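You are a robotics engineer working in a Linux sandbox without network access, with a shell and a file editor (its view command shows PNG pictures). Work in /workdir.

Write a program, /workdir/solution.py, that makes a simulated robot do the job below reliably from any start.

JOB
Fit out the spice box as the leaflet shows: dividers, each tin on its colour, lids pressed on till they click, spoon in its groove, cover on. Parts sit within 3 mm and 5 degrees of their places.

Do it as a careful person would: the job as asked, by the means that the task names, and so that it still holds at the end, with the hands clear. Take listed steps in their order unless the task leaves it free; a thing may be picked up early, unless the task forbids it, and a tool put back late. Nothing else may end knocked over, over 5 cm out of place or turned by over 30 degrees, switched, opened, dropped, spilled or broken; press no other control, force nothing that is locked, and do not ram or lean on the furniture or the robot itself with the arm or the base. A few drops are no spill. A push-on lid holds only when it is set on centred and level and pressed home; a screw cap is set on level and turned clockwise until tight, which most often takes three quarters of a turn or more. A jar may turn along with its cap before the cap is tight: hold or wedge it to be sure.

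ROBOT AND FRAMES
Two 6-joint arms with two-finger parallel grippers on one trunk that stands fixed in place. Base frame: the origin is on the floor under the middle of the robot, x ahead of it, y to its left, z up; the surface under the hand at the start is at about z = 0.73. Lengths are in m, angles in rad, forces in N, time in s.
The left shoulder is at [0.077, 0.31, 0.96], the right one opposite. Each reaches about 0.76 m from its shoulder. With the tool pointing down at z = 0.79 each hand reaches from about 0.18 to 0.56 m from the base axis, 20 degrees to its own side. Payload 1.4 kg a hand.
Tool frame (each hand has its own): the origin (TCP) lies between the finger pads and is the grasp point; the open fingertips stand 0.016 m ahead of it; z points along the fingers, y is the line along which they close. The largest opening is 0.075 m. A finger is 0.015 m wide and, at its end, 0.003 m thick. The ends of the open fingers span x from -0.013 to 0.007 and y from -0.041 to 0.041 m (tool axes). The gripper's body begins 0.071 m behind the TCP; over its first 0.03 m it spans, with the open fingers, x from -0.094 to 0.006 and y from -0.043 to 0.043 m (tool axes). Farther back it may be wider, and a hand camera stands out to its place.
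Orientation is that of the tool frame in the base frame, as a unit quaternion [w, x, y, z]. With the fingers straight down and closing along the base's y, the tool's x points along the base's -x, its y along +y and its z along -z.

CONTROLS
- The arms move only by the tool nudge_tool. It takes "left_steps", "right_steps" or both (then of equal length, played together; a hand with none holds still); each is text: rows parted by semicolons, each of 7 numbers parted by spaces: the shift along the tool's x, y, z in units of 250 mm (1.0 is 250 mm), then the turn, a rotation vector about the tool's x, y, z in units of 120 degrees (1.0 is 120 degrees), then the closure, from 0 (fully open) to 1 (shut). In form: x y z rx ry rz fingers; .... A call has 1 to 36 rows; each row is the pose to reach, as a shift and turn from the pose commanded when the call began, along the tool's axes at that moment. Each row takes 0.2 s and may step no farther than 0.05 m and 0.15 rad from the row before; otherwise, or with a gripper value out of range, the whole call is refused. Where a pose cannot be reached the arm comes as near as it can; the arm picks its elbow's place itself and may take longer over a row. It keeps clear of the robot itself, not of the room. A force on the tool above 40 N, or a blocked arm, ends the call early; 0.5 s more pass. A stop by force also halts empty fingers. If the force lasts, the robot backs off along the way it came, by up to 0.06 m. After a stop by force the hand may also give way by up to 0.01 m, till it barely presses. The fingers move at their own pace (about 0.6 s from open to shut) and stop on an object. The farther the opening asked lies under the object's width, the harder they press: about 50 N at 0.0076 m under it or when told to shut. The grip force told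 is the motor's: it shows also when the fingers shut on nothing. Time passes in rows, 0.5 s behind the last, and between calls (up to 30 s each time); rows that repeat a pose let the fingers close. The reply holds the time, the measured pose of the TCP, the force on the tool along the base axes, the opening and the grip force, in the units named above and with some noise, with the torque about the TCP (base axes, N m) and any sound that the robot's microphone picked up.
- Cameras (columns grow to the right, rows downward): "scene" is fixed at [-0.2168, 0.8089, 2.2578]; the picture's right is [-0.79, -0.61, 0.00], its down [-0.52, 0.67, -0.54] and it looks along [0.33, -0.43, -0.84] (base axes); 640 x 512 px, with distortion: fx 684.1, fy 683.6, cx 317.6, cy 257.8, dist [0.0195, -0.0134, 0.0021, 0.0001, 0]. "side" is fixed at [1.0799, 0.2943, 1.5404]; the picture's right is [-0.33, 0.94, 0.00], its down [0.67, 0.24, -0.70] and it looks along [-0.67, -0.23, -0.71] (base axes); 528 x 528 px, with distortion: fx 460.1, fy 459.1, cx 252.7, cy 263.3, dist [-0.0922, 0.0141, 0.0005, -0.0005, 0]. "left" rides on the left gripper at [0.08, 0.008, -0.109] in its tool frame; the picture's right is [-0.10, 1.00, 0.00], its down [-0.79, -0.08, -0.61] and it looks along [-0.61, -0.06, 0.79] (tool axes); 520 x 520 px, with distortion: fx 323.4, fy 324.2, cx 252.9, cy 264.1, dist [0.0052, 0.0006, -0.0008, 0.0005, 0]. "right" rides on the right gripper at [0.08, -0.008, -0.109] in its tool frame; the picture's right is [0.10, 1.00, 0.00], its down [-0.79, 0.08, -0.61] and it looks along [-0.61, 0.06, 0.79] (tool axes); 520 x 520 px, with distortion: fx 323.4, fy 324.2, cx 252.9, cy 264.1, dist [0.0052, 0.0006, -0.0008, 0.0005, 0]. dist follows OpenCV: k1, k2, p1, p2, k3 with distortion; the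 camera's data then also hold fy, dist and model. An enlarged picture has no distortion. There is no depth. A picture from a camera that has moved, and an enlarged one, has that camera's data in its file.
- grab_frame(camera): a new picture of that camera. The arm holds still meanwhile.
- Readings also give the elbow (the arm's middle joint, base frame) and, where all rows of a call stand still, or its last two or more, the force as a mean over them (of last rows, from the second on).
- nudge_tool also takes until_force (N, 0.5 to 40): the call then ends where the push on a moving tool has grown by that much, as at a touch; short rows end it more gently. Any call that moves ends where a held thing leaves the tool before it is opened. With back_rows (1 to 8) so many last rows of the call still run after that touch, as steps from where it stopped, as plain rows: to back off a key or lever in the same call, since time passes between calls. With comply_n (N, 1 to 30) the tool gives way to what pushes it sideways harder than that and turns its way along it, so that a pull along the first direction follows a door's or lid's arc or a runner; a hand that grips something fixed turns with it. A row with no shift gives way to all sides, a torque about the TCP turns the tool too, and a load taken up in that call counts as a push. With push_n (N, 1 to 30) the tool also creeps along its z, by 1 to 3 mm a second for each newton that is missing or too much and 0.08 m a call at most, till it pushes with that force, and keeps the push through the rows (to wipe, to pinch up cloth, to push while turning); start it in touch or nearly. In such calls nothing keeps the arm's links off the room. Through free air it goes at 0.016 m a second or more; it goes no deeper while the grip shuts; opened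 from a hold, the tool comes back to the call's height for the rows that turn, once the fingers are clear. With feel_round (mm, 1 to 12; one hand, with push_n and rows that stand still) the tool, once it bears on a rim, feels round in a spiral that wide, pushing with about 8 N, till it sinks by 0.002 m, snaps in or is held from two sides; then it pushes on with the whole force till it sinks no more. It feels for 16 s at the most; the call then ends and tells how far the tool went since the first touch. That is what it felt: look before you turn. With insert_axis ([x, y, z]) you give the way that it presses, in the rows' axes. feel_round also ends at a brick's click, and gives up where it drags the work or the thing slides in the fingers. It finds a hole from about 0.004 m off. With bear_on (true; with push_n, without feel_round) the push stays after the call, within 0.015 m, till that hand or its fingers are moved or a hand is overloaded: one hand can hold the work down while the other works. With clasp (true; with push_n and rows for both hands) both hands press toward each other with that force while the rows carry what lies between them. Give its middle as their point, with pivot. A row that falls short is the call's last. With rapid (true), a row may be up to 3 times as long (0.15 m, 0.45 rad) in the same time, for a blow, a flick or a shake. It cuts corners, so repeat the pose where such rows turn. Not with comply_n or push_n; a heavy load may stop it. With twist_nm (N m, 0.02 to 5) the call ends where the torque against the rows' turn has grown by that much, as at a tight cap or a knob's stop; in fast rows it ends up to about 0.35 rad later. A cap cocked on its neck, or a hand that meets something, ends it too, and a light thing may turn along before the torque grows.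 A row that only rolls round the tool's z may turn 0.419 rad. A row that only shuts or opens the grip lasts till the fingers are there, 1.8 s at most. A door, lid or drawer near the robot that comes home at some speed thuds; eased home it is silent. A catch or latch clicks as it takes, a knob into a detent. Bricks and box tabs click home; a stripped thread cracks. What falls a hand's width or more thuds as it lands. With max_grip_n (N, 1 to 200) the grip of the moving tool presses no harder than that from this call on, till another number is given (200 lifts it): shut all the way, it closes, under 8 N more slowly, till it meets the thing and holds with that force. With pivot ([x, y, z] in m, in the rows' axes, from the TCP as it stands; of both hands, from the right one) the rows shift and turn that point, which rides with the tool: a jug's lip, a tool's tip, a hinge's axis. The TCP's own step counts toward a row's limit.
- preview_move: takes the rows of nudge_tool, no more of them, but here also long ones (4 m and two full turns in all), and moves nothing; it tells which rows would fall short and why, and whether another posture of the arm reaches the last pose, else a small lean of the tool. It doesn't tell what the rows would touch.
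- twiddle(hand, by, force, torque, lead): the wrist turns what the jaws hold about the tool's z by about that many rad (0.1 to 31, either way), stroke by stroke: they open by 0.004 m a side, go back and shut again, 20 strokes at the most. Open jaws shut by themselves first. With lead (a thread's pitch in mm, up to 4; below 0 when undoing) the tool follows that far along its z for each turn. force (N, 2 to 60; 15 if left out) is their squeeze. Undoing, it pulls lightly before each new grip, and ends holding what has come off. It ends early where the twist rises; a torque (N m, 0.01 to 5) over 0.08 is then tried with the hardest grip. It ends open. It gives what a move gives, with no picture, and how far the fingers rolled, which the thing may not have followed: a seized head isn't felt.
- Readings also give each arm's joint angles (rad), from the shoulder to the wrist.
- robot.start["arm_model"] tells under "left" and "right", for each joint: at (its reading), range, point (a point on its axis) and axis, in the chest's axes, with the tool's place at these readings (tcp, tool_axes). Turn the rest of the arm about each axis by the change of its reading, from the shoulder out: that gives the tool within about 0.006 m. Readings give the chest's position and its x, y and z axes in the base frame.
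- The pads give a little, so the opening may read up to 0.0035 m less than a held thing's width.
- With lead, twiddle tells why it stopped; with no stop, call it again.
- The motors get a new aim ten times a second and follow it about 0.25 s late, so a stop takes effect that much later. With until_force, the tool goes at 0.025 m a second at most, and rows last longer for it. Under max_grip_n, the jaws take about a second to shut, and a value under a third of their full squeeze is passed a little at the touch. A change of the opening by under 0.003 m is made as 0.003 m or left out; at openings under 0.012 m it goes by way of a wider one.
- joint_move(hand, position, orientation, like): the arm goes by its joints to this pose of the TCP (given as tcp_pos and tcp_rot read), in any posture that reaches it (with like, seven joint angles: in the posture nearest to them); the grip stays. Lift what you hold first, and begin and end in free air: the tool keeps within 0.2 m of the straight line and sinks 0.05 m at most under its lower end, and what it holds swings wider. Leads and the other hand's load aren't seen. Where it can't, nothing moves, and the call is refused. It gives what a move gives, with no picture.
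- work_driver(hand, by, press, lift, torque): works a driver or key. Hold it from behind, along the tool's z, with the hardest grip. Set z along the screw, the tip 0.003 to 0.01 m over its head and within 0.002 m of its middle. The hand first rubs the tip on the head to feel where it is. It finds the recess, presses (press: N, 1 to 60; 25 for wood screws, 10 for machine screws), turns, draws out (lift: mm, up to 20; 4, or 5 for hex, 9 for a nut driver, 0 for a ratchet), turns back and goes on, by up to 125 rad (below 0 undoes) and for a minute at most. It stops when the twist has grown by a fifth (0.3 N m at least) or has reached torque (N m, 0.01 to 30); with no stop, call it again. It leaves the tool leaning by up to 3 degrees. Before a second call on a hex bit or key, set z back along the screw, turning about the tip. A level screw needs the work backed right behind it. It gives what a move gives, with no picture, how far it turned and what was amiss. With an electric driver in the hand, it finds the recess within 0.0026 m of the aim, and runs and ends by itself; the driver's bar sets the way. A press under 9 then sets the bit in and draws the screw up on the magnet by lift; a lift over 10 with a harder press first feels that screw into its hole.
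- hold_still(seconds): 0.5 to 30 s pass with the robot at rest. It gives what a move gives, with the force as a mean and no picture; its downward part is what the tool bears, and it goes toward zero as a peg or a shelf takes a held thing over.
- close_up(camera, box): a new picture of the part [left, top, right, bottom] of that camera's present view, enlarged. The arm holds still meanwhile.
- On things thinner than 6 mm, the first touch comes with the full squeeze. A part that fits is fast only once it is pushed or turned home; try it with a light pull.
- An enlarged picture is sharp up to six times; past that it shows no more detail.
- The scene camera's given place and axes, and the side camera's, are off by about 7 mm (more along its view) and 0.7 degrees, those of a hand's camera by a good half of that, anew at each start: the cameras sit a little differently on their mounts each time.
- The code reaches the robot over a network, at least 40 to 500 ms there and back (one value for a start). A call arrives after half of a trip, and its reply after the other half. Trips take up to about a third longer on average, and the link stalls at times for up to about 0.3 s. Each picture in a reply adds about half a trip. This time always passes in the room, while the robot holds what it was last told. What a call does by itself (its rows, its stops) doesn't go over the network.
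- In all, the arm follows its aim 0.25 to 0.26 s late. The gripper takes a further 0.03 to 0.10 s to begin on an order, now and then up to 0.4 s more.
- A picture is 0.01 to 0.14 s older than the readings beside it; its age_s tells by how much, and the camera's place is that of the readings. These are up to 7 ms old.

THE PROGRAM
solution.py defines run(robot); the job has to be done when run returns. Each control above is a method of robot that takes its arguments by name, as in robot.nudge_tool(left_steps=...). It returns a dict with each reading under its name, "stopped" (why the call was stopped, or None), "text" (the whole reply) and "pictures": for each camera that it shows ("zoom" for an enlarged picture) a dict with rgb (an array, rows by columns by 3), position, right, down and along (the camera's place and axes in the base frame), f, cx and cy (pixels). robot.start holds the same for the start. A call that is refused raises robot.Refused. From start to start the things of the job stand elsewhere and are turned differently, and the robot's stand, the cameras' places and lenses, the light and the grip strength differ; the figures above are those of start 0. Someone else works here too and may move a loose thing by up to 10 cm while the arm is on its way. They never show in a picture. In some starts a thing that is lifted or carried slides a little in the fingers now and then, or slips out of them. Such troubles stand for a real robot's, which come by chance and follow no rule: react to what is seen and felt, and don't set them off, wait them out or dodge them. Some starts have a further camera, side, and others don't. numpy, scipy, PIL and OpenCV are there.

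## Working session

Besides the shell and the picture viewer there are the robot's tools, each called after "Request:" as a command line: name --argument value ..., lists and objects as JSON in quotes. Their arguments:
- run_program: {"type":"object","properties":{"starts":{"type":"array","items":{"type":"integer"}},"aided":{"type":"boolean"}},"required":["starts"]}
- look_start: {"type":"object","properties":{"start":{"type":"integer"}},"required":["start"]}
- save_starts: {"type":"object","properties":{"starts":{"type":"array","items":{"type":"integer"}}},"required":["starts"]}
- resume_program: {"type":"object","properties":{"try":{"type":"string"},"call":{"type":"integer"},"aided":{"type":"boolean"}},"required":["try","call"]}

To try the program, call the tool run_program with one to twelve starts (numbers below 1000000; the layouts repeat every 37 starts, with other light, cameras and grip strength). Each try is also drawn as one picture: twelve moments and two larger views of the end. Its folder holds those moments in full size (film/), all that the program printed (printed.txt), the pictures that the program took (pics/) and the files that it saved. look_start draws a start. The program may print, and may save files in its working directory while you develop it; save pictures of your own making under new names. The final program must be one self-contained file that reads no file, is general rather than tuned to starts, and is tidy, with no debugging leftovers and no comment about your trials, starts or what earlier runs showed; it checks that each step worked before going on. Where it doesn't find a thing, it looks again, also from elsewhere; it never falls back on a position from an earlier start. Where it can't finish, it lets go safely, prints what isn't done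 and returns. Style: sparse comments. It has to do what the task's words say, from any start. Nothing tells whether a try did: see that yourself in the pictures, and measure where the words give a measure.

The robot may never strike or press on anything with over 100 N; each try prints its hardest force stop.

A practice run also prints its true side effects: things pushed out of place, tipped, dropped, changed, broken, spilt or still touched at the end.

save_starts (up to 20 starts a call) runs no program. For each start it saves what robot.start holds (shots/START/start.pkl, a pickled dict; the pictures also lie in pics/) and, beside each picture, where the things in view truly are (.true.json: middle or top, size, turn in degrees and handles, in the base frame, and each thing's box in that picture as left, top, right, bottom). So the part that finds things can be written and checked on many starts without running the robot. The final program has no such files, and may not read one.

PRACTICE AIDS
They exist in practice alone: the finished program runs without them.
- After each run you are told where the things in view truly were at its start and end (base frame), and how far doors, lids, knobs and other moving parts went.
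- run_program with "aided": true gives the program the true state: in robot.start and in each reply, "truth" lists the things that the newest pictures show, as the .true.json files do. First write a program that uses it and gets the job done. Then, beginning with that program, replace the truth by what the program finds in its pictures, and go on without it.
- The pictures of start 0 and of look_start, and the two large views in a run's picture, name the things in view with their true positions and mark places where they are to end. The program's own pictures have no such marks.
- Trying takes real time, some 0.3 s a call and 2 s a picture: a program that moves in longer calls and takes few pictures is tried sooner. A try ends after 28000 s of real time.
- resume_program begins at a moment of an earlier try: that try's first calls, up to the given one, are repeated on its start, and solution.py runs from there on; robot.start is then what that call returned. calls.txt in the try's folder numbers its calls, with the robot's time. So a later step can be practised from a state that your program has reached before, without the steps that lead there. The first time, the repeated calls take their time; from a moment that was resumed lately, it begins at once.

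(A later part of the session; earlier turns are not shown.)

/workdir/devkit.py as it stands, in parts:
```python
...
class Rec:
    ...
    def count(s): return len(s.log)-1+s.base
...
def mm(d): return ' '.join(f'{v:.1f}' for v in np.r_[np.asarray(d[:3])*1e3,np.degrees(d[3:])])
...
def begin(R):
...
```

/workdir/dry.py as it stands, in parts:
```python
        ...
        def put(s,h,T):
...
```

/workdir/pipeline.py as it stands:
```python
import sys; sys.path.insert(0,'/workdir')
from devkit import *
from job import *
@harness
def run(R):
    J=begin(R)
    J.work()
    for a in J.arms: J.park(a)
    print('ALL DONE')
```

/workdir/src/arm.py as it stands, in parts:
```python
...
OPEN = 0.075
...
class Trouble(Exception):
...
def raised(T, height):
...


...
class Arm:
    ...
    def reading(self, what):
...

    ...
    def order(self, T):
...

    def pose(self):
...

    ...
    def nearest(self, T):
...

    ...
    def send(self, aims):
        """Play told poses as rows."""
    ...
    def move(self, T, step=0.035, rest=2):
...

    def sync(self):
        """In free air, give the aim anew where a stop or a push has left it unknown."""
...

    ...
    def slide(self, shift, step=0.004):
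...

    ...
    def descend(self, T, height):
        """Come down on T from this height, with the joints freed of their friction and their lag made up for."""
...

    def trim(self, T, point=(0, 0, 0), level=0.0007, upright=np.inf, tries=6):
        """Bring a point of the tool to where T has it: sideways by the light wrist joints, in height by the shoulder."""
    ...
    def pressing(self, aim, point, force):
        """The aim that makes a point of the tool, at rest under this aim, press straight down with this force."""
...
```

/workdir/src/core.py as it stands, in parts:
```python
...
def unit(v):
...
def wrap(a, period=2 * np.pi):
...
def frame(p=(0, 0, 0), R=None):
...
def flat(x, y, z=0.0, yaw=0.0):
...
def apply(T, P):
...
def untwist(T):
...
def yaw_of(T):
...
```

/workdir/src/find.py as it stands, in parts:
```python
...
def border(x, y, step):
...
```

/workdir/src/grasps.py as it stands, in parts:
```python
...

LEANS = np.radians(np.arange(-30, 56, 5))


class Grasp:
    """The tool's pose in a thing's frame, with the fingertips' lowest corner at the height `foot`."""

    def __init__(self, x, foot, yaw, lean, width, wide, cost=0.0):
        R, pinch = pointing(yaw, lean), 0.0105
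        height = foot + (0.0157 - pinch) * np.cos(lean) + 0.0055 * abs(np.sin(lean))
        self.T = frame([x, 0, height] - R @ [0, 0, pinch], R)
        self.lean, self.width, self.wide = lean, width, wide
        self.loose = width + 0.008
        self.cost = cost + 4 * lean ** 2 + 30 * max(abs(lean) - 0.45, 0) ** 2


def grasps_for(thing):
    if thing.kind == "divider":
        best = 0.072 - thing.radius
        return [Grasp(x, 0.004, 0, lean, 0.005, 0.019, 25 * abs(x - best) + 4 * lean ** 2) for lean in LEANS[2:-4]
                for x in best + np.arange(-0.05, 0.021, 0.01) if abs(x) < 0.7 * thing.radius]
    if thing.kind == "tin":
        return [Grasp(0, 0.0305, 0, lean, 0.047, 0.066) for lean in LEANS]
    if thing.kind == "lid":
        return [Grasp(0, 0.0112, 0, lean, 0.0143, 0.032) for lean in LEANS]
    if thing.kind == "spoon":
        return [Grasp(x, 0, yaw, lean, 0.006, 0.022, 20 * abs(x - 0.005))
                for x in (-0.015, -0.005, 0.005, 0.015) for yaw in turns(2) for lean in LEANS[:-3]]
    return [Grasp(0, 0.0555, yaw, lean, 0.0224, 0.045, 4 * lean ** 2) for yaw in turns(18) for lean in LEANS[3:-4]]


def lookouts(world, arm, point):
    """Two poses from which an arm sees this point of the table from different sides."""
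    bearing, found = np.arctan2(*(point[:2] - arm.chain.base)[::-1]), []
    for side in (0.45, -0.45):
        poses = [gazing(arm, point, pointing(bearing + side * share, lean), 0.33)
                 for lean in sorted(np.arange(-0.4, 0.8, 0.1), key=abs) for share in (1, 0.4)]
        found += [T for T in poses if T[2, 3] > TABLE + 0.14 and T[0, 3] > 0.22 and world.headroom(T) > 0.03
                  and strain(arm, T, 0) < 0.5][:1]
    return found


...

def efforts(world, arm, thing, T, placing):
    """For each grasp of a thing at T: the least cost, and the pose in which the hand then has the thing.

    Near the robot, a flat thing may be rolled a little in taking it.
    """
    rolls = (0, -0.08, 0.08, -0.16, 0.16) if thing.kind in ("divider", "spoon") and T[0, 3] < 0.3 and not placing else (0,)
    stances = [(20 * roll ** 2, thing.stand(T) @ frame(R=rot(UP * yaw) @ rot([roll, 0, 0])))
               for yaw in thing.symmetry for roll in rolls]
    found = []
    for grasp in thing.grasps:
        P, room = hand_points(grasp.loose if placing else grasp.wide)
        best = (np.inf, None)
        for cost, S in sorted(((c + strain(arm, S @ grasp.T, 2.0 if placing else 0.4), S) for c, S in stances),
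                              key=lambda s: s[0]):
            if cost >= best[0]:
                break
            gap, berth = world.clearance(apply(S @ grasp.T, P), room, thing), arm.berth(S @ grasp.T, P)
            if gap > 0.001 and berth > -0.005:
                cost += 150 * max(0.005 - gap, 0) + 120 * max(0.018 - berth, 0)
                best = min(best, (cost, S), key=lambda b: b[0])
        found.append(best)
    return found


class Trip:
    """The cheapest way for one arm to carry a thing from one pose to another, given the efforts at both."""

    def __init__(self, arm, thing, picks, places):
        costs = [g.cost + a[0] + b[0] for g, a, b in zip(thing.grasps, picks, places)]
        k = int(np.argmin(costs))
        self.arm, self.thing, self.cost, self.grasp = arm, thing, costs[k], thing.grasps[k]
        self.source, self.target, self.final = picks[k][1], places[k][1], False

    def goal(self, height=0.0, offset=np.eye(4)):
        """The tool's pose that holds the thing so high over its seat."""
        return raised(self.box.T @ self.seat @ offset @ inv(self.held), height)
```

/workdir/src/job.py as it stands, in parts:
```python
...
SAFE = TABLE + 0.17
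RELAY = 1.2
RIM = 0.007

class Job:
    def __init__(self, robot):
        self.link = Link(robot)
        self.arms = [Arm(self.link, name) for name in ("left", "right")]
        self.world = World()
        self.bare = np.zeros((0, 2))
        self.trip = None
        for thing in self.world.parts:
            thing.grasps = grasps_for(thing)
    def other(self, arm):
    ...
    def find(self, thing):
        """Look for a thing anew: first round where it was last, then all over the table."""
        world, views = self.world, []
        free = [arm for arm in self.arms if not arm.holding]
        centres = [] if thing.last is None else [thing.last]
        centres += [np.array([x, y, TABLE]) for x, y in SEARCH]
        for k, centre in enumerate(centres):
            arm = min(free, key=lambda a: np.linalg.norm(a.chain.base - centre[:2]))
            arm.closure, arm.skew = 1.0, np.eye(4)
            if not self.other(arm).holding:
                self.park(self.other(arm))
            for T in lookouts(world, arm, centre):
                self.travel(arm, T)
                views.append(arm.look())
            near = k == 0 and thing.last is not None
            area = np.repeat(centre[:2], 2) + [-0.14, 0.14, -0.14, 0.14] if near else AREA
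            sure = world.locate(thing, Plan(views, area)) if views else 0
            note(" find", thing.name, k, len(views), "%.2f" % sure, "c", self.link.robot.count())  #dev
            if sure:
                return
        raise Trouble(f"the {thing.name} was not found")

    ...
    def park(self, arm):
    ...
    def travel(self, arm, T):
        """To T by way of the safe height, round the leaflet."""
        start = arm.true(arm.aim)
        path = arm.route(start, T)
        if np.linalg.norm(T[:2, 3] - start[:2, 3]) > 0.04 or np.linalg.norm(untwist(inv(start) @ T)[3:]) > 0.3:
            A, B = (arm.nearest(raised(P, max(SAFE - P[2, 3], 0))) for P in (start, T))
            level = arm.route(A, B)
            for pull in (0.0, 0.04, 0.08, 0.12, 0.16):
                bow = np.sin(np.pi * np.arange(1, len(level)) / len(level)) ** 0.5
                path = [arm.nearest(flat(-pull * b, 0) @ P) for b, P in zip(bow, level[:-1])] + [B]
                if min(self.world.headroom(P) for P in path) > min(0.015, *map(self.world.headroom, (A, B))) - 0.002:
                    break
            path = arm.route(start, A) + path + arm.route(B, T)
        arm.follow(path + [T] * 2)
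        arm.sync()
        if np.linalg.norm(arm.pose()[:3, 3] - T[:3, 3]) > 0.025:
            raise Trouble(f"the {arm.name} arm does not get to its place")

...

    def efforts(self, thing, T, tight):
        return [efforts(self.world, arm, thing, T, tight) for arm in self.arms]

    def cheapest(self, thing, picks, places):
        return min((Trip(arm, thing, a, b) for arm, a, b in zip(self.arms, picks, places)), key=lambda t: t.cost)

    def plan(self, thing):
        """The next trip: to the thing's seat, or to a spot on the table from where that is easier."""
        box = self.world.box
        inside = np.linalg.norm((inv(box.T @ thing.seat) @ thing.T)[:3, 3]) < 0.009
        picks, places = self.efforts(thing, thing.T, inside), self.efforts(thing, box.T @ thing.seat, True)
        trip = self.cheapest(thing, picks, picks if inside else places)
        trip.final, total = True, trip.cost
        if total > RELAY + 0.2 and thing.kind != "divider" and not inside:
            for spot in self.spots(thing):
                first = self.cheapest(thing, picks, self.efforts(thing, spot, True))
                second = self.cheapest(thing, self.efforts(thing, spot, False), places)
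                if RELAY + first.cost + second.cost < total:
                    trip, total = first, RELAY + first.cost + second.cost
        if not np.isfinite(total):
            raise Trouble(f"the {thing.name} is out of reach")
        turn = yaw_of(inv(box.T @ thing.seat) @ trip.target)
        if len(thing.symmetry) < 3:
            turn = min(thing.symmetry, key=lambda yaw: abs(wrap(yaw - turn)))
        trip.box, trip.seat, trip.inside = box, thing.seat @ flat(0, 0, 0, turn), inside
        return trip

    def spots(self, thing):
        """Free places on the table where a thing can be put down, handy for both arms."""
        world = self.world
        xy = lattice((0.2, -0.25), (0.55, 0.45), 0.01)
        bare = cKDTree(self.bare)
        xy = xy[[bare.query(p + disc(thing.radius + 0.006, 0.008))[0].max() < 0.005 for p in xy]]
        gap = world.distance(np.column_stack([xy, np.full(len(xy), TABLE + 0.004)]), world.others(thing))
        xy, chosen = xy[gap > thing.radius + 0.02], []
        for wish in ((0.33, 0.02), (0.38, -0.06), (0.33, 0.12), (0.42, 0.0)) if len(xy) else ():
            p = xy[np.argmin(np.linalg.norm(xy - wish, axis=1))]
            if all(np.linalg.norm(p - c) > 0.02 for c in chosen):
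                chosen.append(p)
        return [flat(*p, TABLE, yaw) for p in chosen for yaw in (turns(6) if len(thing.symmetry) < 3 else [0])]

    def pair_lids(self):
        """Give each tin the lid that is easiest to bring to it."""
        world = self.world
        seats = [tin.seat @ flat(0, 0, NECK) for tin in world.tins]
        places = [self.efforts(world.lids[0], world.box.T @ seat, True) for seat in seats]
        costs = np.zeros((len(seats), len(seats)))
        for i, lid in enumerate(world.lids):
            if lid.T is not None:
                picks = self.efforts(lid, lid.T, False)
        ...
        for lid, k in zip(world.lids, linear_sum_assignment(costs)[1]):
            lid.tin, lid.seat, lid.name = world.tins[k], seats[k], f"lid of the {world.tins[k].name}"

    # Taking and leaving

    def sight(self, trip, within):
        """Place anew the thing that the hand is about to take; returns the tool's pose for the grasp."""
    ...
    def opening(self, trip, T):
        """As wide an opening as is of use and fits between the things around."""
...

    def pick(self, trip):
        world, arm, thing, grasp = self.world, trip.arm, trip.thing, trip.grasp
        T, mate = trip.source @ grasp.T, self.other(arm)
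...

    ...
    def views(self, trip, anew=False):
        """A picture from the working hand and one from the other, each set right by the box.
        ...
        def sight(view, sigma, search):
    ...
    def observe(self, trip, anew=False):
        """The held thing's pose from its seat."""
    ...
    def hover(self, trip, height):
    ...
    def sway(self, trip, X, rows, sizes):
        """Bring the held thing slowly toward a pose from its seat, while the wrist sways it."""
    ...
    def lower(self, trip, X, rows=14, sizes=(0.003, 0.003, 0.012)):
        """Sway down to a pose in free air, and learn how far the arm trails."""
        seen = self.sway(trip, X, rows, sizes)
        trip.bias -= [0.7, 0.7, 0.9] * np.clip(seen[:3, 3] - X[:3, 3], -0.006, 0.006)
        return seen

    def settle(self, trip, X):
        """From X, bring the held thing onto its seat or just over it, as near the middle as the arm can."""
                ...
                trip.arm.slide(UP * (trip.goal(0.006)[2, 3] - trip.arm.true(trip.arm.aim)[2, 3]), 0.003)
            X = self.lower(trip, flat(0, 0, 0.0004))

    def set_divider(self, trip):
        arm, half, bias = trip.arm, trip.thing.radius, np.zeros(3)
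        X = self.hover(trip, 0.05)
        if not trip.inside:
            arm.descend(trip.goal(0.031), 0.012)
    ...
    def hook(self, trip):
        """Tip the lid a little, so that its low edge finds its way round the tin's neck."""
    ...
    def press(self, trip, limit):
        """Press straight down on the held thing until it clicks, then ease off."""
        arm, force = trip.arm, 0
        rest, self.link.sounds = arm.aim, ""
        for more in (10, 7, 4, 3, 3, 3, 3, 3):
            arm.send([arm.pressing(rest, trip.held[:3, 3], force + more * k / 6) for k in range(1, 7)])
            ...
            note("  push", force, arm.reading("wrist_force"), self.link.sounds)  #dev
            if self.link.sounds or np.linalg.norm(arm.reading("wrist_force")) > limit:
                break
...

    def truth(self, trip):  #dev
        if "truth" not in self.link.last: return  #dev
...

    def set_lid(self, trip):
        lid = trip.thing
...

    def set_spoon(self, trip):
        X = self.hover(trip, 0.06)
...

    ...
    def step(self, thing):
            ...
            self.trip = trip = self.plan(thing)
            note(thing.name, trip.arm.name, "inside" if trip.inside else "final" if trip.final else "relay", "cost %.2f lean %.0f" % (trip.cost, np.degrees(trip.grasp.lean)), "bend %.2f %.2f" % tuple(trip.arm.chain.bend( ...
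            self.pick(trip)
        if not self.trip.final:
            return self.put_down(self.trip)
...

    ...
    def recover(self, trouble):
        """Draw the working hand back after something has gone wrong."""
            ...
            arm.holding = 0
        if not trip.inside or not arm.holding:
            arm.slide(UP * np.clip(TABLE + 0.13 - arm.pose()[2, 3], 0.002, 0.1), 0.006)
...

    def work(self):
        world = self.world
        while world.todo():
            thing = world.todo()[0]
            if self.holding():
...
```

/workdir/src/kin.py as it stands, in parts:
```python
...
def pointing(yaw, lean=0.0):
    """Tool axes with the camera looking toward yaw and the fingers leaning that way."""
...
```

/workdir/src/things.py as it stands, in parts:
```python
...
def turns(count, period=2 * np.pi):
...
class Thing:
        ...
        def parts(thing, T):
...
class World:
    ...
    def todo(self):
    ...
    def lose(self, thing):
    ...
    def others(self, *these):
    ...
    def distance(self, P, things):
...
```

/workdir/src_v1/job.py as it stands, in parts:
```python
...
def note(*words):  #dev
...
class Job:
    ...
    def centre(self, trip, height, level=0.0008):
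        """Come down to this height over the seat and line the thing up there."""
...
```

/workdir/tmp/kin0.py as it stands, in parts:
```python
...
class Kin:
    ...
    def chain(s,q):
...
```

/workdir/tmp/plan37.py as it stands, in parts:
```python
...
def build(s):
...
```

```bash
cd /workdir && cat > tmp/ed.py <<'E'
def sub(f,a,b,n=1):
    f='/workdir/src/'+f; s=open(f).read(); assert a in s,(f,a); open(f,'w').write(s.replace(a,b,n))
def between(f,a,b,new):
    f='/workdir/src/'+f; s=open(f).read(); i=s.index(a); j=s.index(b,i) if b else len(s); open(f,'w').write(s[:i]+new+s[j:])
E
./py - <<'E'
from tmp.ed import *
between('grasps.py','LEANS =','def lookouts','''LEANS = np.radians(np.arange(-30, 56, 5))
TIP = np.array([0, 0, 0.0157])


class Grasp:
    """The tool's pose in a thing's frame, with the thing's width there and the opening to come with."""

    def __init__(self, T, width=0.0, wide=0.0, cost=0.0):
        self.T, self.width, self.wide, self.loose, self.cost = T, width, wide, min(width + 0.008, wide), cost
        self.lean = np.arccos(-T[2, 2])  #dev


def pinch(x, foot, yaw, lean, width, wide, cost=0.0):
    """A grasp at x along the thing, with the fingertips' lowest corner at the height foot."""
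    R = pointing(yaw, lean)
    height = foot + 0.0052 * np.cos(lean) + 0.0055 * abs(np.sin(lean))
    cost += 4 * lean ** 2 + 30 * max(abs(lean) - 0.45, 0) ** 2
    return Grasp(frame([x, 0, height] - R @ [0, 0, 0.0105], R), width, wide, cost)


def touch(point, R, cost=0.0):
    return Grasp(frame(point - R @ TIP, R), cost=cost)


def grasps_for(thing):
    if thing.kind == "divider":
        best = 0.072 - thing.radius
        return [pinch(x, 0.004, 0, lean, 0.005, 0.019, 25 * abs(x - best) + 4 * lean ** 2) for lean in LEANS[2:-4]
                for x in best + np.arange(-0.05, 0.021, 0.01) if abs(x) < 0.7 * thing.radius]
    if thing.kind == "tin":
        return [pinch(0, 0.0305, 0, lean, 0.047, 0.066) for lean in LEANS]
    if thing.kind == "lid":
        return [pinch(0, 0.0112, 0, lean, 0.0143, 0.032) for lean in LEANS]
    if thing.kind == "spoon":
        return [pinch(x, 0, yaw, lean, 0.006, 0.022, 20 * abs(x - 0.005))
                for x in (-0.015, -0.005, 0.005, 0.015) for yaw in turns(2) for lean in LEANS[:-3]]
    return [pinch(0, 0.0555, yaw, lean, 0.0224, 0.045, 4 * lean ** 2) for yaw in turns(18) for lean in LEANS[3:-4]]


def touches_for(thing, toward):
    """Ways to draw a thing along: a lid by the near side of its top, the box from behind its near wall."""
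    if thing.kind == "lid":
        return [touch([-0.016, 0, 0.0115], pointing(0, lean) @ rot(UP * roll), lean)
                for lean in (0.8, 0.9, 1.0, 1.05, 1.1) for roll in (-1.3, 1.3)]
    way = thing.T[:2, :2].T @ toward
    point = way * np.min(np.array([0.073, 0.043]) / np.abs(way))
    return [touch(np.r_[point, 0.014], pointing(np.arctan2(-way[1], -way[0]), lean), lean) for lean in (0.2, 0.3, 0.4)]


''')
sub('grasps.py','def efforts(world, arm, thing, T, placing):','def efforts(world, arm, thing, grasps, T, placing):')
sub('grasps.py','    for grasp in thing.grasps:\n        P, room','    for grasp in grasps:\n        P, room')
between('grasps.py','class Trip','    def goal','''class Trip:
    """The cheapest way for one arm to bring a thing from one pose to another, given the efforts at both."""

    def __init__(self, arm, thing, grasps, picks, places, care=1.0):
        costs = [care * g.cost + a[0] + b[0] for g, a, b in zip(grasps, picks, places)]
        k = int(np.argmin(costs))
        self.arm, self.thing, self.cost, self.grasp = arm, thing, costs[k], grasps[k]
        self.source, self.target, self.final, self.inside = picks[k][1], places[k][1], False, False

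''')
between('job.py','    def efforts(self','    def spots','''    def efforts(self, thing, T, tight):
        return [efforts(self.world, arm, thing, thing.grasps, T, tight) for arm in self.arms]

    def cheapest(self, thing, picks, places, care=1.0):
        return min((Trip(arm, thing, thing.grasps, a, b, care) for arm, a, b in zip(self.arms, picks, places)),
                   key=lambda t: t.cost)

    def nearest_arm(self, point):
        return min((arm for arm in self.arms if not arm.holding), key=lambda a: np.linalg.norm(a.chain.base - point[:2]))

    def drawing(self, thing, length):
        """A trip that draws a thing this far toward the nearer shoulder."""
        arm = self.nearest_arm(thing.T[:3, 3])
        toward = unit(arm.chain.base - thing.T[:2, 3])
        touches = touches_for(thing, toward)
        ends = [efforts(self.world, arm, thing, touches, flat(*toward * s) @ thing.T, False) for s in (0, length)]
        return Trip(arm, thing, touches, *ends)

    def plan(self, thing):
        """The next trip: to the thing's seat, or to a spot on the table from where that is easier."""
        box = self.world.box
        inside = np.linalg.norm((inv(box.T @ thing.seat) @ thing.T)[:3, 3]) < 0.009
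        picks, places = self.efforts(thing, thing.T, inside), self.efforts(thing, box.T @ thing.seat, True)
        trip = self.cheapest(thing, picks, picks if inside else places)
        trip.final, trip.inside, total = True, inside, trip.cost
        if total > RELAY + 0.2 and thing.kind != "divider" and not inside:
            for spot in self.spots(thing):
                first = self.cheapest(thing, picks, self.efforts(thing, spot, True), 0.4)
                second = self.cheapest(thing, self.efforts(thing, spot, False), places)
                if RELAY + first.cost + second.cost < total:
                    trip, total = first, RELAY + first.cost + second.cost
        if thing.kind == "lid" and not trip.final and trip.cost > 3 or thing.kind == "lid" and not np.isfinite(total):
            far = np.linalg.norm(self.nearest_arm(thing.T[:3, 3]).chain.base - thing.T[:2, 3])
            trip = min(trip, self.drawing(thing, max(far - 0.6, 0.03)), key=lambda t: t.cost)
        if not np.isfinite(trip.cost):
            raise Trouble(f"the {thing.name} is out of reach")
        turn = yaw_of(inv(box.T @ thing.seat) @ trip.target)
        if len(thing.symmetry) < 3:
            turn = min(thing.symmetry, key=lambda yaw: abs(wrap(yaw - turn)))
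        trip.box, trip.seat = box, thing.seat @ flat(0, 0, 0, turn)
        return trip

''')
sub('job.py','''        free = [arm for arm in self.arms if not arm.holding]
''','')
sub('job.py','arm = min(free, key=lambda a: np.linalg.norm(a.chain.base - centre[:2]))','arm = self.nearest_arm(centre)')
sub('job.py','''A, B = (arm.nearest(raised(P, max(SAFE - P[2, 3], 0))) for P in (start, T))''','''A, B = (arm.nearest(aloft(P)) for P in (start, T))''')
sub('job.py','arm.nearest(flat(-pull * b, 0) @ P)','arm.nearest(aloft(flat(-pull * b, 0) @ P))')
sub('job.py','''class Job:''','''def aloft(T):
    """T, moved up to the safe height and out from the robot's plate."""
    return frame(np.maximum(T[:3, 3], [0.25, -1, SAFE]), T[:3, :3])


class Job:''')
sub('job.py','''            lid.tin, lid.seat, lid.name = world.tins[k], seats[k], f"lid of the {world.tins[k].name}"
''','''            lid.tin, lid.seat, lid.name = world.tins[k], seats[k], f"lid of the {world.tins[k].name}"
        world.parts[9:15] = sorted(world.lids, key=lambda lid: 1 if lid.T is None else lid.T[0, 3])
''')
between('job.py','    def pick(self','        if thing.kind == "spoon":\n            arm.slide','''    def approach(self, trip):
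        """Bring the fingers to their place at the thing, looking twice on the way."""
        arm, T, mate = trip.arm, trip.source @ trip.grasp.T, self.other(trip.arm)
        if min(np.linalg.norm(mate.pose()[:2, 3] - P[:2, 3]) for P in (T, trip.target)) < 0.27 or mate.pose()[2, 3] < 0.96:
            self.park(mate)
        height = max(0.03, TABLE + 0.075 - T[2, 3])
        arm.closure, arm.skew = 1 - self.opening(trip, T) / OPEN, np.eye(4)
        self.travel(arm, arm.nearest(raised(T, height)))
        arm.descend(raised(self.sight(trip, 0.012), -0.002 if trip.grasp.width else 0.004), height - 0.006)
        T = self.sight(trip, 0.004)
        n = self.link.robot.count()  #dev
        miss = arm.trim(T, [0, 0, 0.01], 0.0013, 0.0015) if trip.grasp.width else np.zeros(4)
        note(" trim", self.link.robot.count() - n, mm(miss))  #dev
        return T, miss

    def draw(self, trip):
        """Draw a thing over the table with the shut fingertips."""
        arm, thing, way = trip.arm, trip.thing, trip.target[:3, 3] - trip.source[:3, 3]
        T, _ = self.approach(trip)
        force = 4.0 * (thing.kind == "lid")
        arm.send([arm.pressing(arm.order(frame(way * max(s, 0)) @ T), TIP, force * min(1, 5 * s + 1))
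                  for s in np.linspace(-0.2, 1, 30)])
        note(" drawn", mm(untwist(inv(frame(way) @ T) @ arm.pose())), arm.reading("wrist_force"))  #dev
        arm.move(raised(arm.pose(), 0.05), 0.008)
        thing.put(frame(way) @ thing.T)
        self.world.lose(thing)

    def draw_box(self):
        """Draw the box a little nearer if it stands at the end of the arms' reach."""
        world, box = self.world, self.world.box
        far = np.linalg.norm(self.nearest_arm(box.T[:3, 3]).chain.base - box.T[:2, 3])
        wall = apply(box.T, np.insert(border(0.0995, 0.088, 0.01) - [0, 0.01825], 2, -0.005, 1))
        for length in (0.045, 0.035) if far > 0.52 else ():
            trip = self.trip = self.drawing(box, length)
            if np.isfinite(trip.cost):
                way = (trip.target - trip.source)[:3, 3]
                note("box", trip.arm.name, "draw cost %.2f far %.3f" % (trip.cost, far), length, world.distance(wall + way, world.others(box)).min())  #dev
                if world.distance(wall + way, world.others(box)).min() > 0.002:
                    return self.draw(trip)

    def pick(self, trip):
        world, arm, thing, grasp = self.world, trip.arm, trip.thing, trip.grasp
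        T, miss = self.approach(trip)
''')
sub('job.py','''        trip.bias -= [0.7, 0.7, 0.9] * np.clip(seen[:3, 3] - X[:3, 3], -0.006, 0.006)
''','''        trip.bias -= [0.7, 0.7, 0.9] * np.clip(seen[:3, 3] - X[:3, 3], -0.006, 0.006)
        trip.bias = np.clip(trip.bias, [-0.008, -0.008, -0.005], 0.008)
''')
sub('job.py','''            X = self.lower(trip, flat(0, 0, 0.0004))
''','''            X = self.lower(trip, flat(0, 0, 0.0004))
            if X[2, 3] > 0.007 and attempt:
                break
        if X[2, 3] > 0.004:
            raise Trouble(f"the {trip.thing.name} does not go down onto its seat")
''')
sub('job.py','''        rest, self.link.sounds = arm.aim, ""
''','''        rest = arm.aim
''')
sub('job.py','''            if self.link.sounds or np''','''            if self.clicked() or np''')
between('job.py','    def set_lid','    def set_spoon','''    def clicked(self):
        return "snap" in self.link.sounds or "click" in self.link.sounds

    def pull(self, trip):
        """Lift the lid a little, and see whether its tin comes along."""
        tin = trip.thing.tin
        self.lower(trip, flat(0, 0, 0.011))
        lid = trip.views[0].tool @ trip.held
        scene = self.world.scene(tin) + [(trip.thing.shape, lid)]
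        along, left = (Fit(trip.views, tin.shape, T, [0.002, 0.002, 0.0005, 0.01, 0.01, 0.001], scene,
                           [0.003, 0.003, 0, 0, 0, 0], (0.001, 0.0008), 0.03) for T in (lid @ flat(0, 0, -NECK), tin.T))
        note("   pull %.2f/%d %.2f/%d" % (along.support, along.count, left.support, left.count))  #dev
        return along.support > left.support

    def set_lid(self, trip):
        lid = trip.thing
        X = self.hover(trip, 0.04)
        self.link.sounds = ""
        if X[2, 3] > RIM - 0.0014 and not lid.fast:
            self.hook(trip)
        for limit in () if lid.fast else (28, 32):
            if not self.clicked():
                self.sway(trip, flat(0, 0, 0.001), 16, (0.004, 0.004, 0))
                self.press(trip, limit)
        lid.fast = lid.fast or self.clicked() or self.pull(trip)
        if not lid.fast:
            raise Trouble(f"the {lid.name} does not click")
        if self.link.sounds: self.pull(trip)  #dev
        self.settle(trip, self.observe(trip))

''')
between('job.py','    def truth(self','    def clicked','')
sub('job.py','''        if thing.kind == "lid":
            thing.fast = thing.fast and level
''','''        thing.fast = thing.fast and X[2, 3] < 0.004
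''')
sub('job.py','''"final" if trip.final else "relay"''','''"final" if trip.final else "relay" if trip.grasp.width else "draw"''')
sub('job.py','''            self.pick(trip)
        if not''','''            if not trip.grasp.width:
                return self.draw(trip)
            self.pick(trip)
        if not''')
between('job.py','        if not trip.inside or not arm.holding:','    def work','''        for _ in range(4) if not trip.inside or not arm.holding else ():
            try:
                arm.slide(UP * np.clip(TABLE + 0.13 - arm.pose()[2, 3], 0.002, 0.1), 0.005)
                return arm.sync()
            except Trouble:
                continue

''')
sub('job.py','''        while world.todo():
''','''        try:
            if not world.box.tries:
                world.box.tries = 1
                self.draw_box()
        except Trouble as trouble:
            self.recover(trouble)
        while world.todo():
''')
E
sed -i 's/e=efforts(W,a,s,T,p)/e=efforts(W,a,s,s.grasps,T,p)/' tmp/t1.py
cat > tmp/t5.py <<'E'
from tmp.plan37 import *
print([(s,round(float(np.linalg.norm(J.arms[0].chain.base-J.world.box.T[:2,3])),3)) for s in range(37) for J in [build(s)] if np.linalg.norm(J.arms[0].chain.base-J.world.box.T[:2,3])>.48])
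E
./py tmp/t5.py; grep -n "parts\[9" src/job.py; cp pipeline.py solution.py; ./py dry.py 0
```

```text
[(0, 0.503), (3, 0.483), (8, 0.564), (11, 0.557), (14, 0.492), (17, 0.497), (18, 0.531), (20, 0.486), (34, 0.483)]
199:        world.parts[9:15] = sorted(world.lids, key=lambda lid: 1 if lid.T is None else lid.T[0, 3])
0 ALL DONE
lon:Lf5 sho:Lf20 sho:Lf15 red:Rr5 red:Lf25 yel:Lf20 gre:Lf20 blu:Lf15 bla:Rr5 bla:Lf10 pur:Rr5 pur:Lf10 lid:Rr5 lid:Lf5 lid:Lf15 lid:Rr10 lid:Lf25 lid:Lf30 lid:Rr25 lid:Lf20 lid:Rr40 lid:Lf20 spo:Lf0 cov:Lf0 78s
```

```bash
cd /workdir && ./py - <<'E'
from tmp.ed import *
sub('job.py','''        far = np.linalg.norm(self.nearest_arm(box.T[:3, 3]).chain.base - box.T[:2, 3])
        wall''','''        places = [self.efforts(d, box.T @ d.seat, True) for d in world.dividers]
        far = max(self.cheapest(d, p, p).cost for d, p in zip(world.dividers, places))
        wall''')
sub('job.py','if far > 0.52 else','if far > 4 else')
E
cat > solution.py <<'E'
import sys; sys.path.insert(0,'/workdir')
from devkit import *
from job import *
@harness
def run(R):
    J=begin(R); W=J.world
    W.parts=[W.spoon,W.cover]
    J.work()
    for a in J.arms: J.park(a)
    print('ALL DONE')
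E
```

```text
(no output)
```

Request:
run_program --starts '[1,6,11,12,18,20,21]'

```text
start 1: the simulator could not run this start; take another

start 6: the simulator could not run this start; take another

start 11: the program ran to its end; ended at 248 s after 119 calls; force stops 0; side effects: spice cover is still touched; picture: runs/036_start11/film.png
truly, at the start (base frame, m): spice box middle [0.548, 0.066, 0.749], turned -88.0 degrees; long divider middle [0.426, 0.273, 0.749], turned -100.0 degrees; short divider middle [0.393, 0.279, 0.749], turned -100.0 degrees; short divider middle [0.359, 0.284, 0.749], turned -100.0 degrees; cardamom tin middle [0.379, -0.163, 0.751], turned -88.0 degrees; ginger tin middle [0.464, -0.117, 0.751], turned 121.0 degrees; cinnamon tin middle [0.452, -0.208, 0.751], turned 39.0 degrees; cloves tin middle [0.445, -0.368, 0.751], turned -91.0 degrees; pepper tin middle [0.366, -0.066, 0.751], turned 1.0 degrees; fennel tin middle [0.54, -0.263, 0.751], turned -162.0 degrees; steel spice spoon middle [0.406, 0.073, 0.744], turned -76.0 degrees; spice box cover middle [0.573, 0.328, 0.768], turned -82.0 degrees; tin lid middle [0.545, -0.08, 0.742], turned -85.0 degrees; tin lid middle [0.785, -0.177, 0.742], turned -77.0 degrees; tin lid middle [0.528, -0.362, 0.742], turned -124.0 degrees; tin lid middle [0.775, -0.274, 0.742], turned 114.0 degrees
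truly, at the end (base frame, m): spice box middle [0.532, 0.075, 0.749], turned -85.0 degrees; long divider middle [0.426, 0.273, 0.749], turned -100.0 degrees; short divider middle [0.393, 0.279, 0.749], turned -100.0 degrees; short divider middle [0.359, 0.284, 0.749], turned -100.0 degrees; cardamom tin middle [0.379, -0.163, 0.751], turned -88.0 degrees; ginger tin middle [0.464, -0.117, 0.751], turned 121.0 degrees; cinnamon tin middle [0.452, -0.208, 0.751], turned 39.0 degrees; cloves tin middle [0.445, -0.368, 0.751], turned -91.0 degrees; pepper tin middle [0.366, -0.066, 0.751], turned 1.0 degrees; fennel tin middle [0.54, -0.263, 0.751], turned -162.0 degrees; steel spice spoon middle [0.471, 0.07, 0.763], turned -85.0 degrees; spice box cover middle [0.531, 0.077, 0.875], turned -85.0 degrees; tin lid middle [0.545, -0.08, 0.742], turned -85.0 degrees; tin lid middle [0.785, -0.177, 0.742], turned -77.0 degrees; tin lid middle [0.528, -0.362, 0.742], turned -124.0 degrees; tin lid middle [0.775, -0.274, 0.742], turned 114.0 degrees
S@40 s0@81          ~^^^
  File "solution.py", line 8, in run
    J.work()
    ~~~~~~^^
  File "/workdir/src/job.py", line 610, in work
    raise Trouble(f"the {thing.name} could not be put in its place")
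arm.Trouble: the cover could not be put in its place

start 12: the program ran to its end; ended at 261 s after 144 calls; force stops 0; side effects: spice cover is still touched; picture: runs/036_start12/film.png
truly, at the start (base frame, m): spice box middle [0.423, 0.184, 0.749], turned -173.0 degrees; long divider middle [0.32, 0.418, 0.749], turned -99.0 degrees; short divider middle [0.286, 0.423, 0.749], turned -99.0 degrees; short divider middle [0.252, 0.428, 0.749], turned -99.0 degrees; cardamom tin middle [0.29, -0.125, 0.751], turned -85.0 degrees; ginger tin middle [0.312, 0.032, 0.751], turned 149.0 degrees; cinnamon tin middle [0.213, -0.226, 0.751], turned 172.0 degrees; cloves tin middle [0.309, -0.205, 0.751], turned 27.0 degrees; pepper tin middle [0.477, -0.04, 0.751], turned -110.0 degrees; fennel tin middle [0.363, -0.343, 0.751], turned 114.0 degrees; steel spice spoon middle [0.204, 0.093, 0.733], turned -72.0 degrees; spice box cover middle [0.482, 0.477, 0.768], turned -8.0 degrees; tin lid middle [0.312, -0.053, 0.742], turned -88.0 degrees; tin lid middle [0.43, -0.122, 0.742], turned -102.0 degrees; tin lid middle [0.471, -0.237, 0.742], turned 115.0 degrees; tin lid middle [0.563, -0.142, 0.742], turned -73.0 degrees
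truly, at the end (base frame, m): spice box middle [0.423, 0.184, 0.749], turned -173.0 degrees; long divider middle [0.323, 0.42, 0.749], turned -99.0 degrees; short divider middle [0.286, 0.428, 0.749], turned -99.0 degrees; short divider middle [0.254, 0.434, 0.749], turned -98.0 degrees; cardamom tin middle [0.29, -0.125, 0.751], turned -85.0 degrees; ginger tin middle [0.312, 0.032, 0.751], turned 149.0 degrees; cinnamon tin middle [0.213, -0.226, 0.751], turned 172.0 degrees; cloves tin middle [0.309, -0.205, 0.751], turned 27.0 degrees; pepper tin middle [0.477, -0.04, 0.751], turned -110.0 degrees; fennel tin middle [0.363, -0.343, 0.751], turned 114.0 degrees; steel spice spoon middle [0.416, 0.244, 0.763], turned -173.0 degrees; spice box cover middle [0.426, 0.182, 0.868], turned 7.0 degrees; tin lid middle [0.312, -0.053, 0.742], turned -88.0 degrees; tin lid middle [0.43, -0.122, 0.742], turned -102.0 degrees; tin lid middle [0.471, -0.237, 0.742], turned 115.0 degrees; tin lid middle [0.563, -0.142, 0.742], turned -73.0 degrees
S@40 s0@89          ~^^^
  File "solution.py", line 8, in run
    J.work()
    ~~~~~~^^
  File "/workdir/src/job.py", line 610, in work
    raise Trouble(f"the {thing.name} could not be put in its place")
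arm.Trouble: the cover could not be put in its place

start 18: the simulator could not run this start; take another

start 20: the program ran to its end; ended at 368 s after 198 calls; force stops 1, the hardest at 43 N; side effects: spice cover is still touched; picture: runs/036_start20/film.png
truly, at the start (base frame, m): spice box middle [0.506, 0.155, 0.749], turned -91.0 degrees; long divider middle [0.391, 0.382, 0.749], turned -93.0 degrees; short divider middle [0.357, 0.384, 0.749], turned -93.0 degrees; short divider middle [0.323, 0.385, 0.749], turned -93.0 degrees; cardamom tin middle [0.318, -0.088, 0.751], turned -104.0 degrees; ginger tin middle [0.317, -0.001, 0.751], turned -17.0 degrees; cinnamon tin middle [0.452, -0.295, 0.751], turned -97.0 degrees; cloves tin middle [0.433, -0.007, 0.751], turned 99.0 degrees; pepper tin middle [0.335, -0.19, 0.751], turned 141.0 degrees; fennel tin middle [0.582, -0.208, 0.751], turned -174.0 degrees; steel spice spoon middle [0.279, 0.247, 0.739], turned 26.0 degrees; spice box cover middle [0.532, 0.443, 0.768], turned -97.0 degrees; tin lid middle [0.462, -0.217, 0.742], turned -44.0 degrees; tin lid middle [0.712, -0.168, 0.742], turned 162.0 degrees; tin lid middle [0.437, -0.084, 0.742], turned -93.0 degrees; tin lid middle [0.532, -0.022, 0.742], turned 114.0 degrees
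truly, at the end (base frame, m): spice box middle [0.506, 0.155, 0.749], turned -91.0 degrees; long divider middle [0.391, 0.382, 0.749], turned -93.0 degrees; short divider middle [0.357, 0.384, 0.749], turned -93.0 degrees; short divider middle [0.323, 0.385, 0.749], turned -93.0 degrees; cardamom tin middle [0.318, -0.088, 0.751], turned -104.0 degrees; ginger tin middle [0.317, -0.001, 0.751], turned -17.0 degrees; cinnamon tin middle [0.452, -0.295, 0.751], turned -97.0 degrees; cloves tin middle [0.433, -0.007, 0.751], turned 99.0 degrees; pepper tin middle [0.335, -0.19, 0.751], turned 141.0 degrees; fennel tin middle [0.582, -0.208, 0.751], turned -174.0 degrees; steel spice spoon middle [0.444, 0.157, 0.763], turned -90.0 degrees; spice box cover middle [0.505, 0.154, 0.87], turned 89.0 degrees; tin lid middle [0.462, -0.217, 0.742], turned -44.0 degrees; tin lid middle [0.712, -0.168, 0.742], turned 162.0 degrees; tin lid middle [0.437, -0.084, 0.742], turned -93.0 degrees; tin lid middle [0.532, -0.022, 0.742], turned 114.0 degrees
S@40 s0@116          ~^^^
  File "solution.py", line 8, in run
    J.work()
    ~~~~~~^^
  File "/workdir/src/job.py", line 610, in work
    raise Trouble(f"the {thing.name} could not be put in its place")
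arm.Trouble: the cover could not be put in its place

start 21: the program ran to its end; ended at 178 s after 109 calls; force stops 0; side effects: spice cover is still touched; picture: runs/036_start21/film.png
truly, at the start (base frame, m): spice box middle [0.387, 0.134, 0.749], turned -147.0 degrees; long divider middle [0.296, 0.368, 0.749], turned -71.0 degrees; short divider middle [0.264, 0.357, 0.749], turned -71.0 degrees; short divider middle [0.232, 0.345, 0.749], turned -71.0 degrees; cardamom tin middle [0.576, -0.128, 0.751], turned 27.0 degrees; ginger tin middle [0.289, -0.287, 0.751], turned -28.0 degrees; cinnamon tin middle [0.21, -0.099, 0.751], turned -126.0 degrees; cloves tin middle [0.469, -0.275, 0.751], turned -110.0 degrees; pepper tin middle [0.368, -0.335, 0.751], turned -112.0 degrees; fennel tin middle [0.197, 0.03, 0.751], turned -59.0 degrees; steel spice spoon middle [0.213, 0.185, 0.744], turned -92.0 degrees; spice box cover middle [0.463, 0.481, 0.768], turned -13.0 degrees; tin lid middle [0.31, -0.088, 0.742], turned -92.0 degrees; tin lid middle [0.41, -0.192, 0.742], turned -168.0 degrees; tin lid middle [0.207, -0.32, 0.742], turned 179.0 degrees; tin lid middle [0.392, -0.085, 0.742], turned 172.0 degrees
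truly, at the end (base frame, m): spice box middle [0.387, 0.134, 0.749], turned -147.0 degrees; long divider middle [0.296, 0.368, 0.749], turned -71.0 degrees; short divider middle [0.264, 0.357, 0.749], turned -71.0 degrees; short divider middle [0.232, 0.345, 0.749], turned -71.0 degrees; cardamom tin middle [0.576, -0.128, 0.751], turned 27.0 degrees; ginger tin middle [0.289, -0.287, 0.751], turned -28.0 degrees; cinnamon tin middle [0.21, -0.099, 0.751], turned -126.0 degrees; cloves tin middle [0.469, -0.275, 0.751], turned -110.0 degrees; pepper tin middle [0.368, -0.335, 0.751], turned -112.0 degrees; fennel tin middle [0.197, 0.03, 0.751], turned -59.0 degrees; steel spice spoon middle [0.356, 0.184, 0.763], turned -147.0 degrees; spice box cover middle [0.391, 0.135, 0.871], turned -146.0 degrees; tin lid middle [0.31, -0.088, 0.742], turned -92.0 degrees; tin lid middle [0.41, -0.192, 0.742], turned -168.0 degrees; tin lid middle [0.207, -0.32, 0.742], turned 179.0 degrees; tin lid middle [0.392, -0.085, 0.742], turned 172.0 degrees
S@41 s0@72          ~^^^
  File "solution.py", line 8, in run
    J.work()
    ~~~~~~^^
  File "/workdir/src/job.py", line 610, in work
    raise Trouble(f"the {thing.name} could not be put in its place")
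arm.Trouble: the cover could not be put in its place
```

```bash
cd /workdir && ls && wc -l src/*.py && cat solution.py pipeline.py && for s in 11 12 20 21; do echo == $s; grep -E "TROUBLE|SHORT" runs/036_start$s/notes.txt | cut -c1-250 | head -20; done
```

```text
__pycache__
aims.py
ck
ck_old
dev0.py
dev1.py
devkit.py
dry.py
dv.py
lg.py
off.py
pics
pipeline.py
py
runs
shots
solution.py
src
src_v1
start0
tmp
  269 src/arm.py
   57 src/calib.py
  142 src/core.py
  102 src/find.py
  211 src/fit.py
  115 src/grasps.py
  616 src/job.py
   80 src/kin.py
   49 src/plan0.py
  166 src/shapes.py
  173 src/things.py
   52 src/tones.py
 2032 total
import sys; sys.path.insert(0,'/workdir')
from devkit import *
from job import *
@harness
def run(R):
    J=begin(R); W=J.world
    W.parts=[W.spoon,W.cover]
    J.work()
    for a in J.arms: J.park(a)
    print('ALL DONE')
import sys; sys.path.insert(0,'/workdir')
from devkit import *
from job import *
@harness
def run(R):
    J=begin(R)
    J.work()
    for a in J.arms: J.park(a)
    print('ALL DONE')
== 11
TROUBLE the box is not where it was c 90
SHORT t: 214.1
TROUBLE the right arm does not get to its place c 95
SHORT t: 222.4
TROUBLE joint_move was refused: it found no way there; nothing moved c 99
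TROUBLE joint_move was refused: it found no way there; nothing moved c 101
TROUBLE joint_move was refused: it found no way there; nothing moved c 103
TROUBLE joint_move was refused: it found no way there; nothing moved c 105
TROUBLE joint_move was refused: it found no way there; nothing moved c 107
TROUBLE joint_move was refused: it found no way there; nothing moved c 109
TROUBLE joint_move was refused: it found no way there; nothing moved c 111
== 12
SHORT t: 75.8
TROUBLE the box is not where it was c 98
SHORT t: 216.3
SHORT t: 219.2
TROUBLE the right arm does not get to its place c 104
SHORT t: 222.6
SHORT t: 225.5
TROUBLE the right arm does not get to its place c 110
SHORT t: 228.7
SHORT t: 231.6
TROUBLE the right arm does not get to its place c 116
SHORT t: 234.9
SHORT t: 237.8
TROUBLE the right arm does not get to its place c 122
SHORT t: 241.1
SHORT t: 243.9
TROUBLE the right arm does not get to its place c 128
SHORT t: 247.0
SHORT t: 249.9
TROUBLE the right arm does not get to its place c 134
== 20
SHORT t: 108.8
TROUBLE stopped in row 6 (left hand): the force on the tool passed its limit at 43 N (the readings are from after the stop); the commanded pose is now the measured one c 51
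TROUBLE the spoon is not where it was c 55
TROUBLE the spoon is not where it was c 68
TROUBLE the spoon is not where it was c 82
TROUBLE the box is not where it was c 125
SHORT t: 270.6
TROUBLE the right arm does not get to its place c 132
SHORT t: 282.7
SHORT t: 285.1
TROUBLE joint_move was refused: it found no way there; nothing moved c 141
SHORT t: 296.9
SHORT t: 299.3
TROUBLE the right arm does not get to its place c 152
SHORT t: 311.5
SHORT t: 314.1
TROUBLE joint_move was refused: it found no way there; nothing moved c 161
SHORT t: 326.8
TROUBLE joint_move was refused: it found no way there; nothing moved c 168
SHORT t: 339.2
== 21
SHORT t: 22.1
SHORT t: 75.2
TROUBLE the box is not where it was c 84
SHORT t: 153.6
TROUBLE the right arm does not get to its place c 87
SHORT t: 156.8
TROUBLE the right arm does not get to its place c 90
SHORT t: 160.2
TROUBLE the right arm does not get to its place c 93
SHORT t: 163.5
TROUBLE the right arm does not get to its place c 96
SHORT t: 166.7
TROUBLE the right arm does not get to its place c 99
SHORT t: 169.9
TROUBLE the right arm does not get to its place c 102
SHORT t: 173.1
TROUBLE the right arm does not get to its place c 105
SHORT t: 176.3
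TROUBLE the right arm does not get to its place c 108
```

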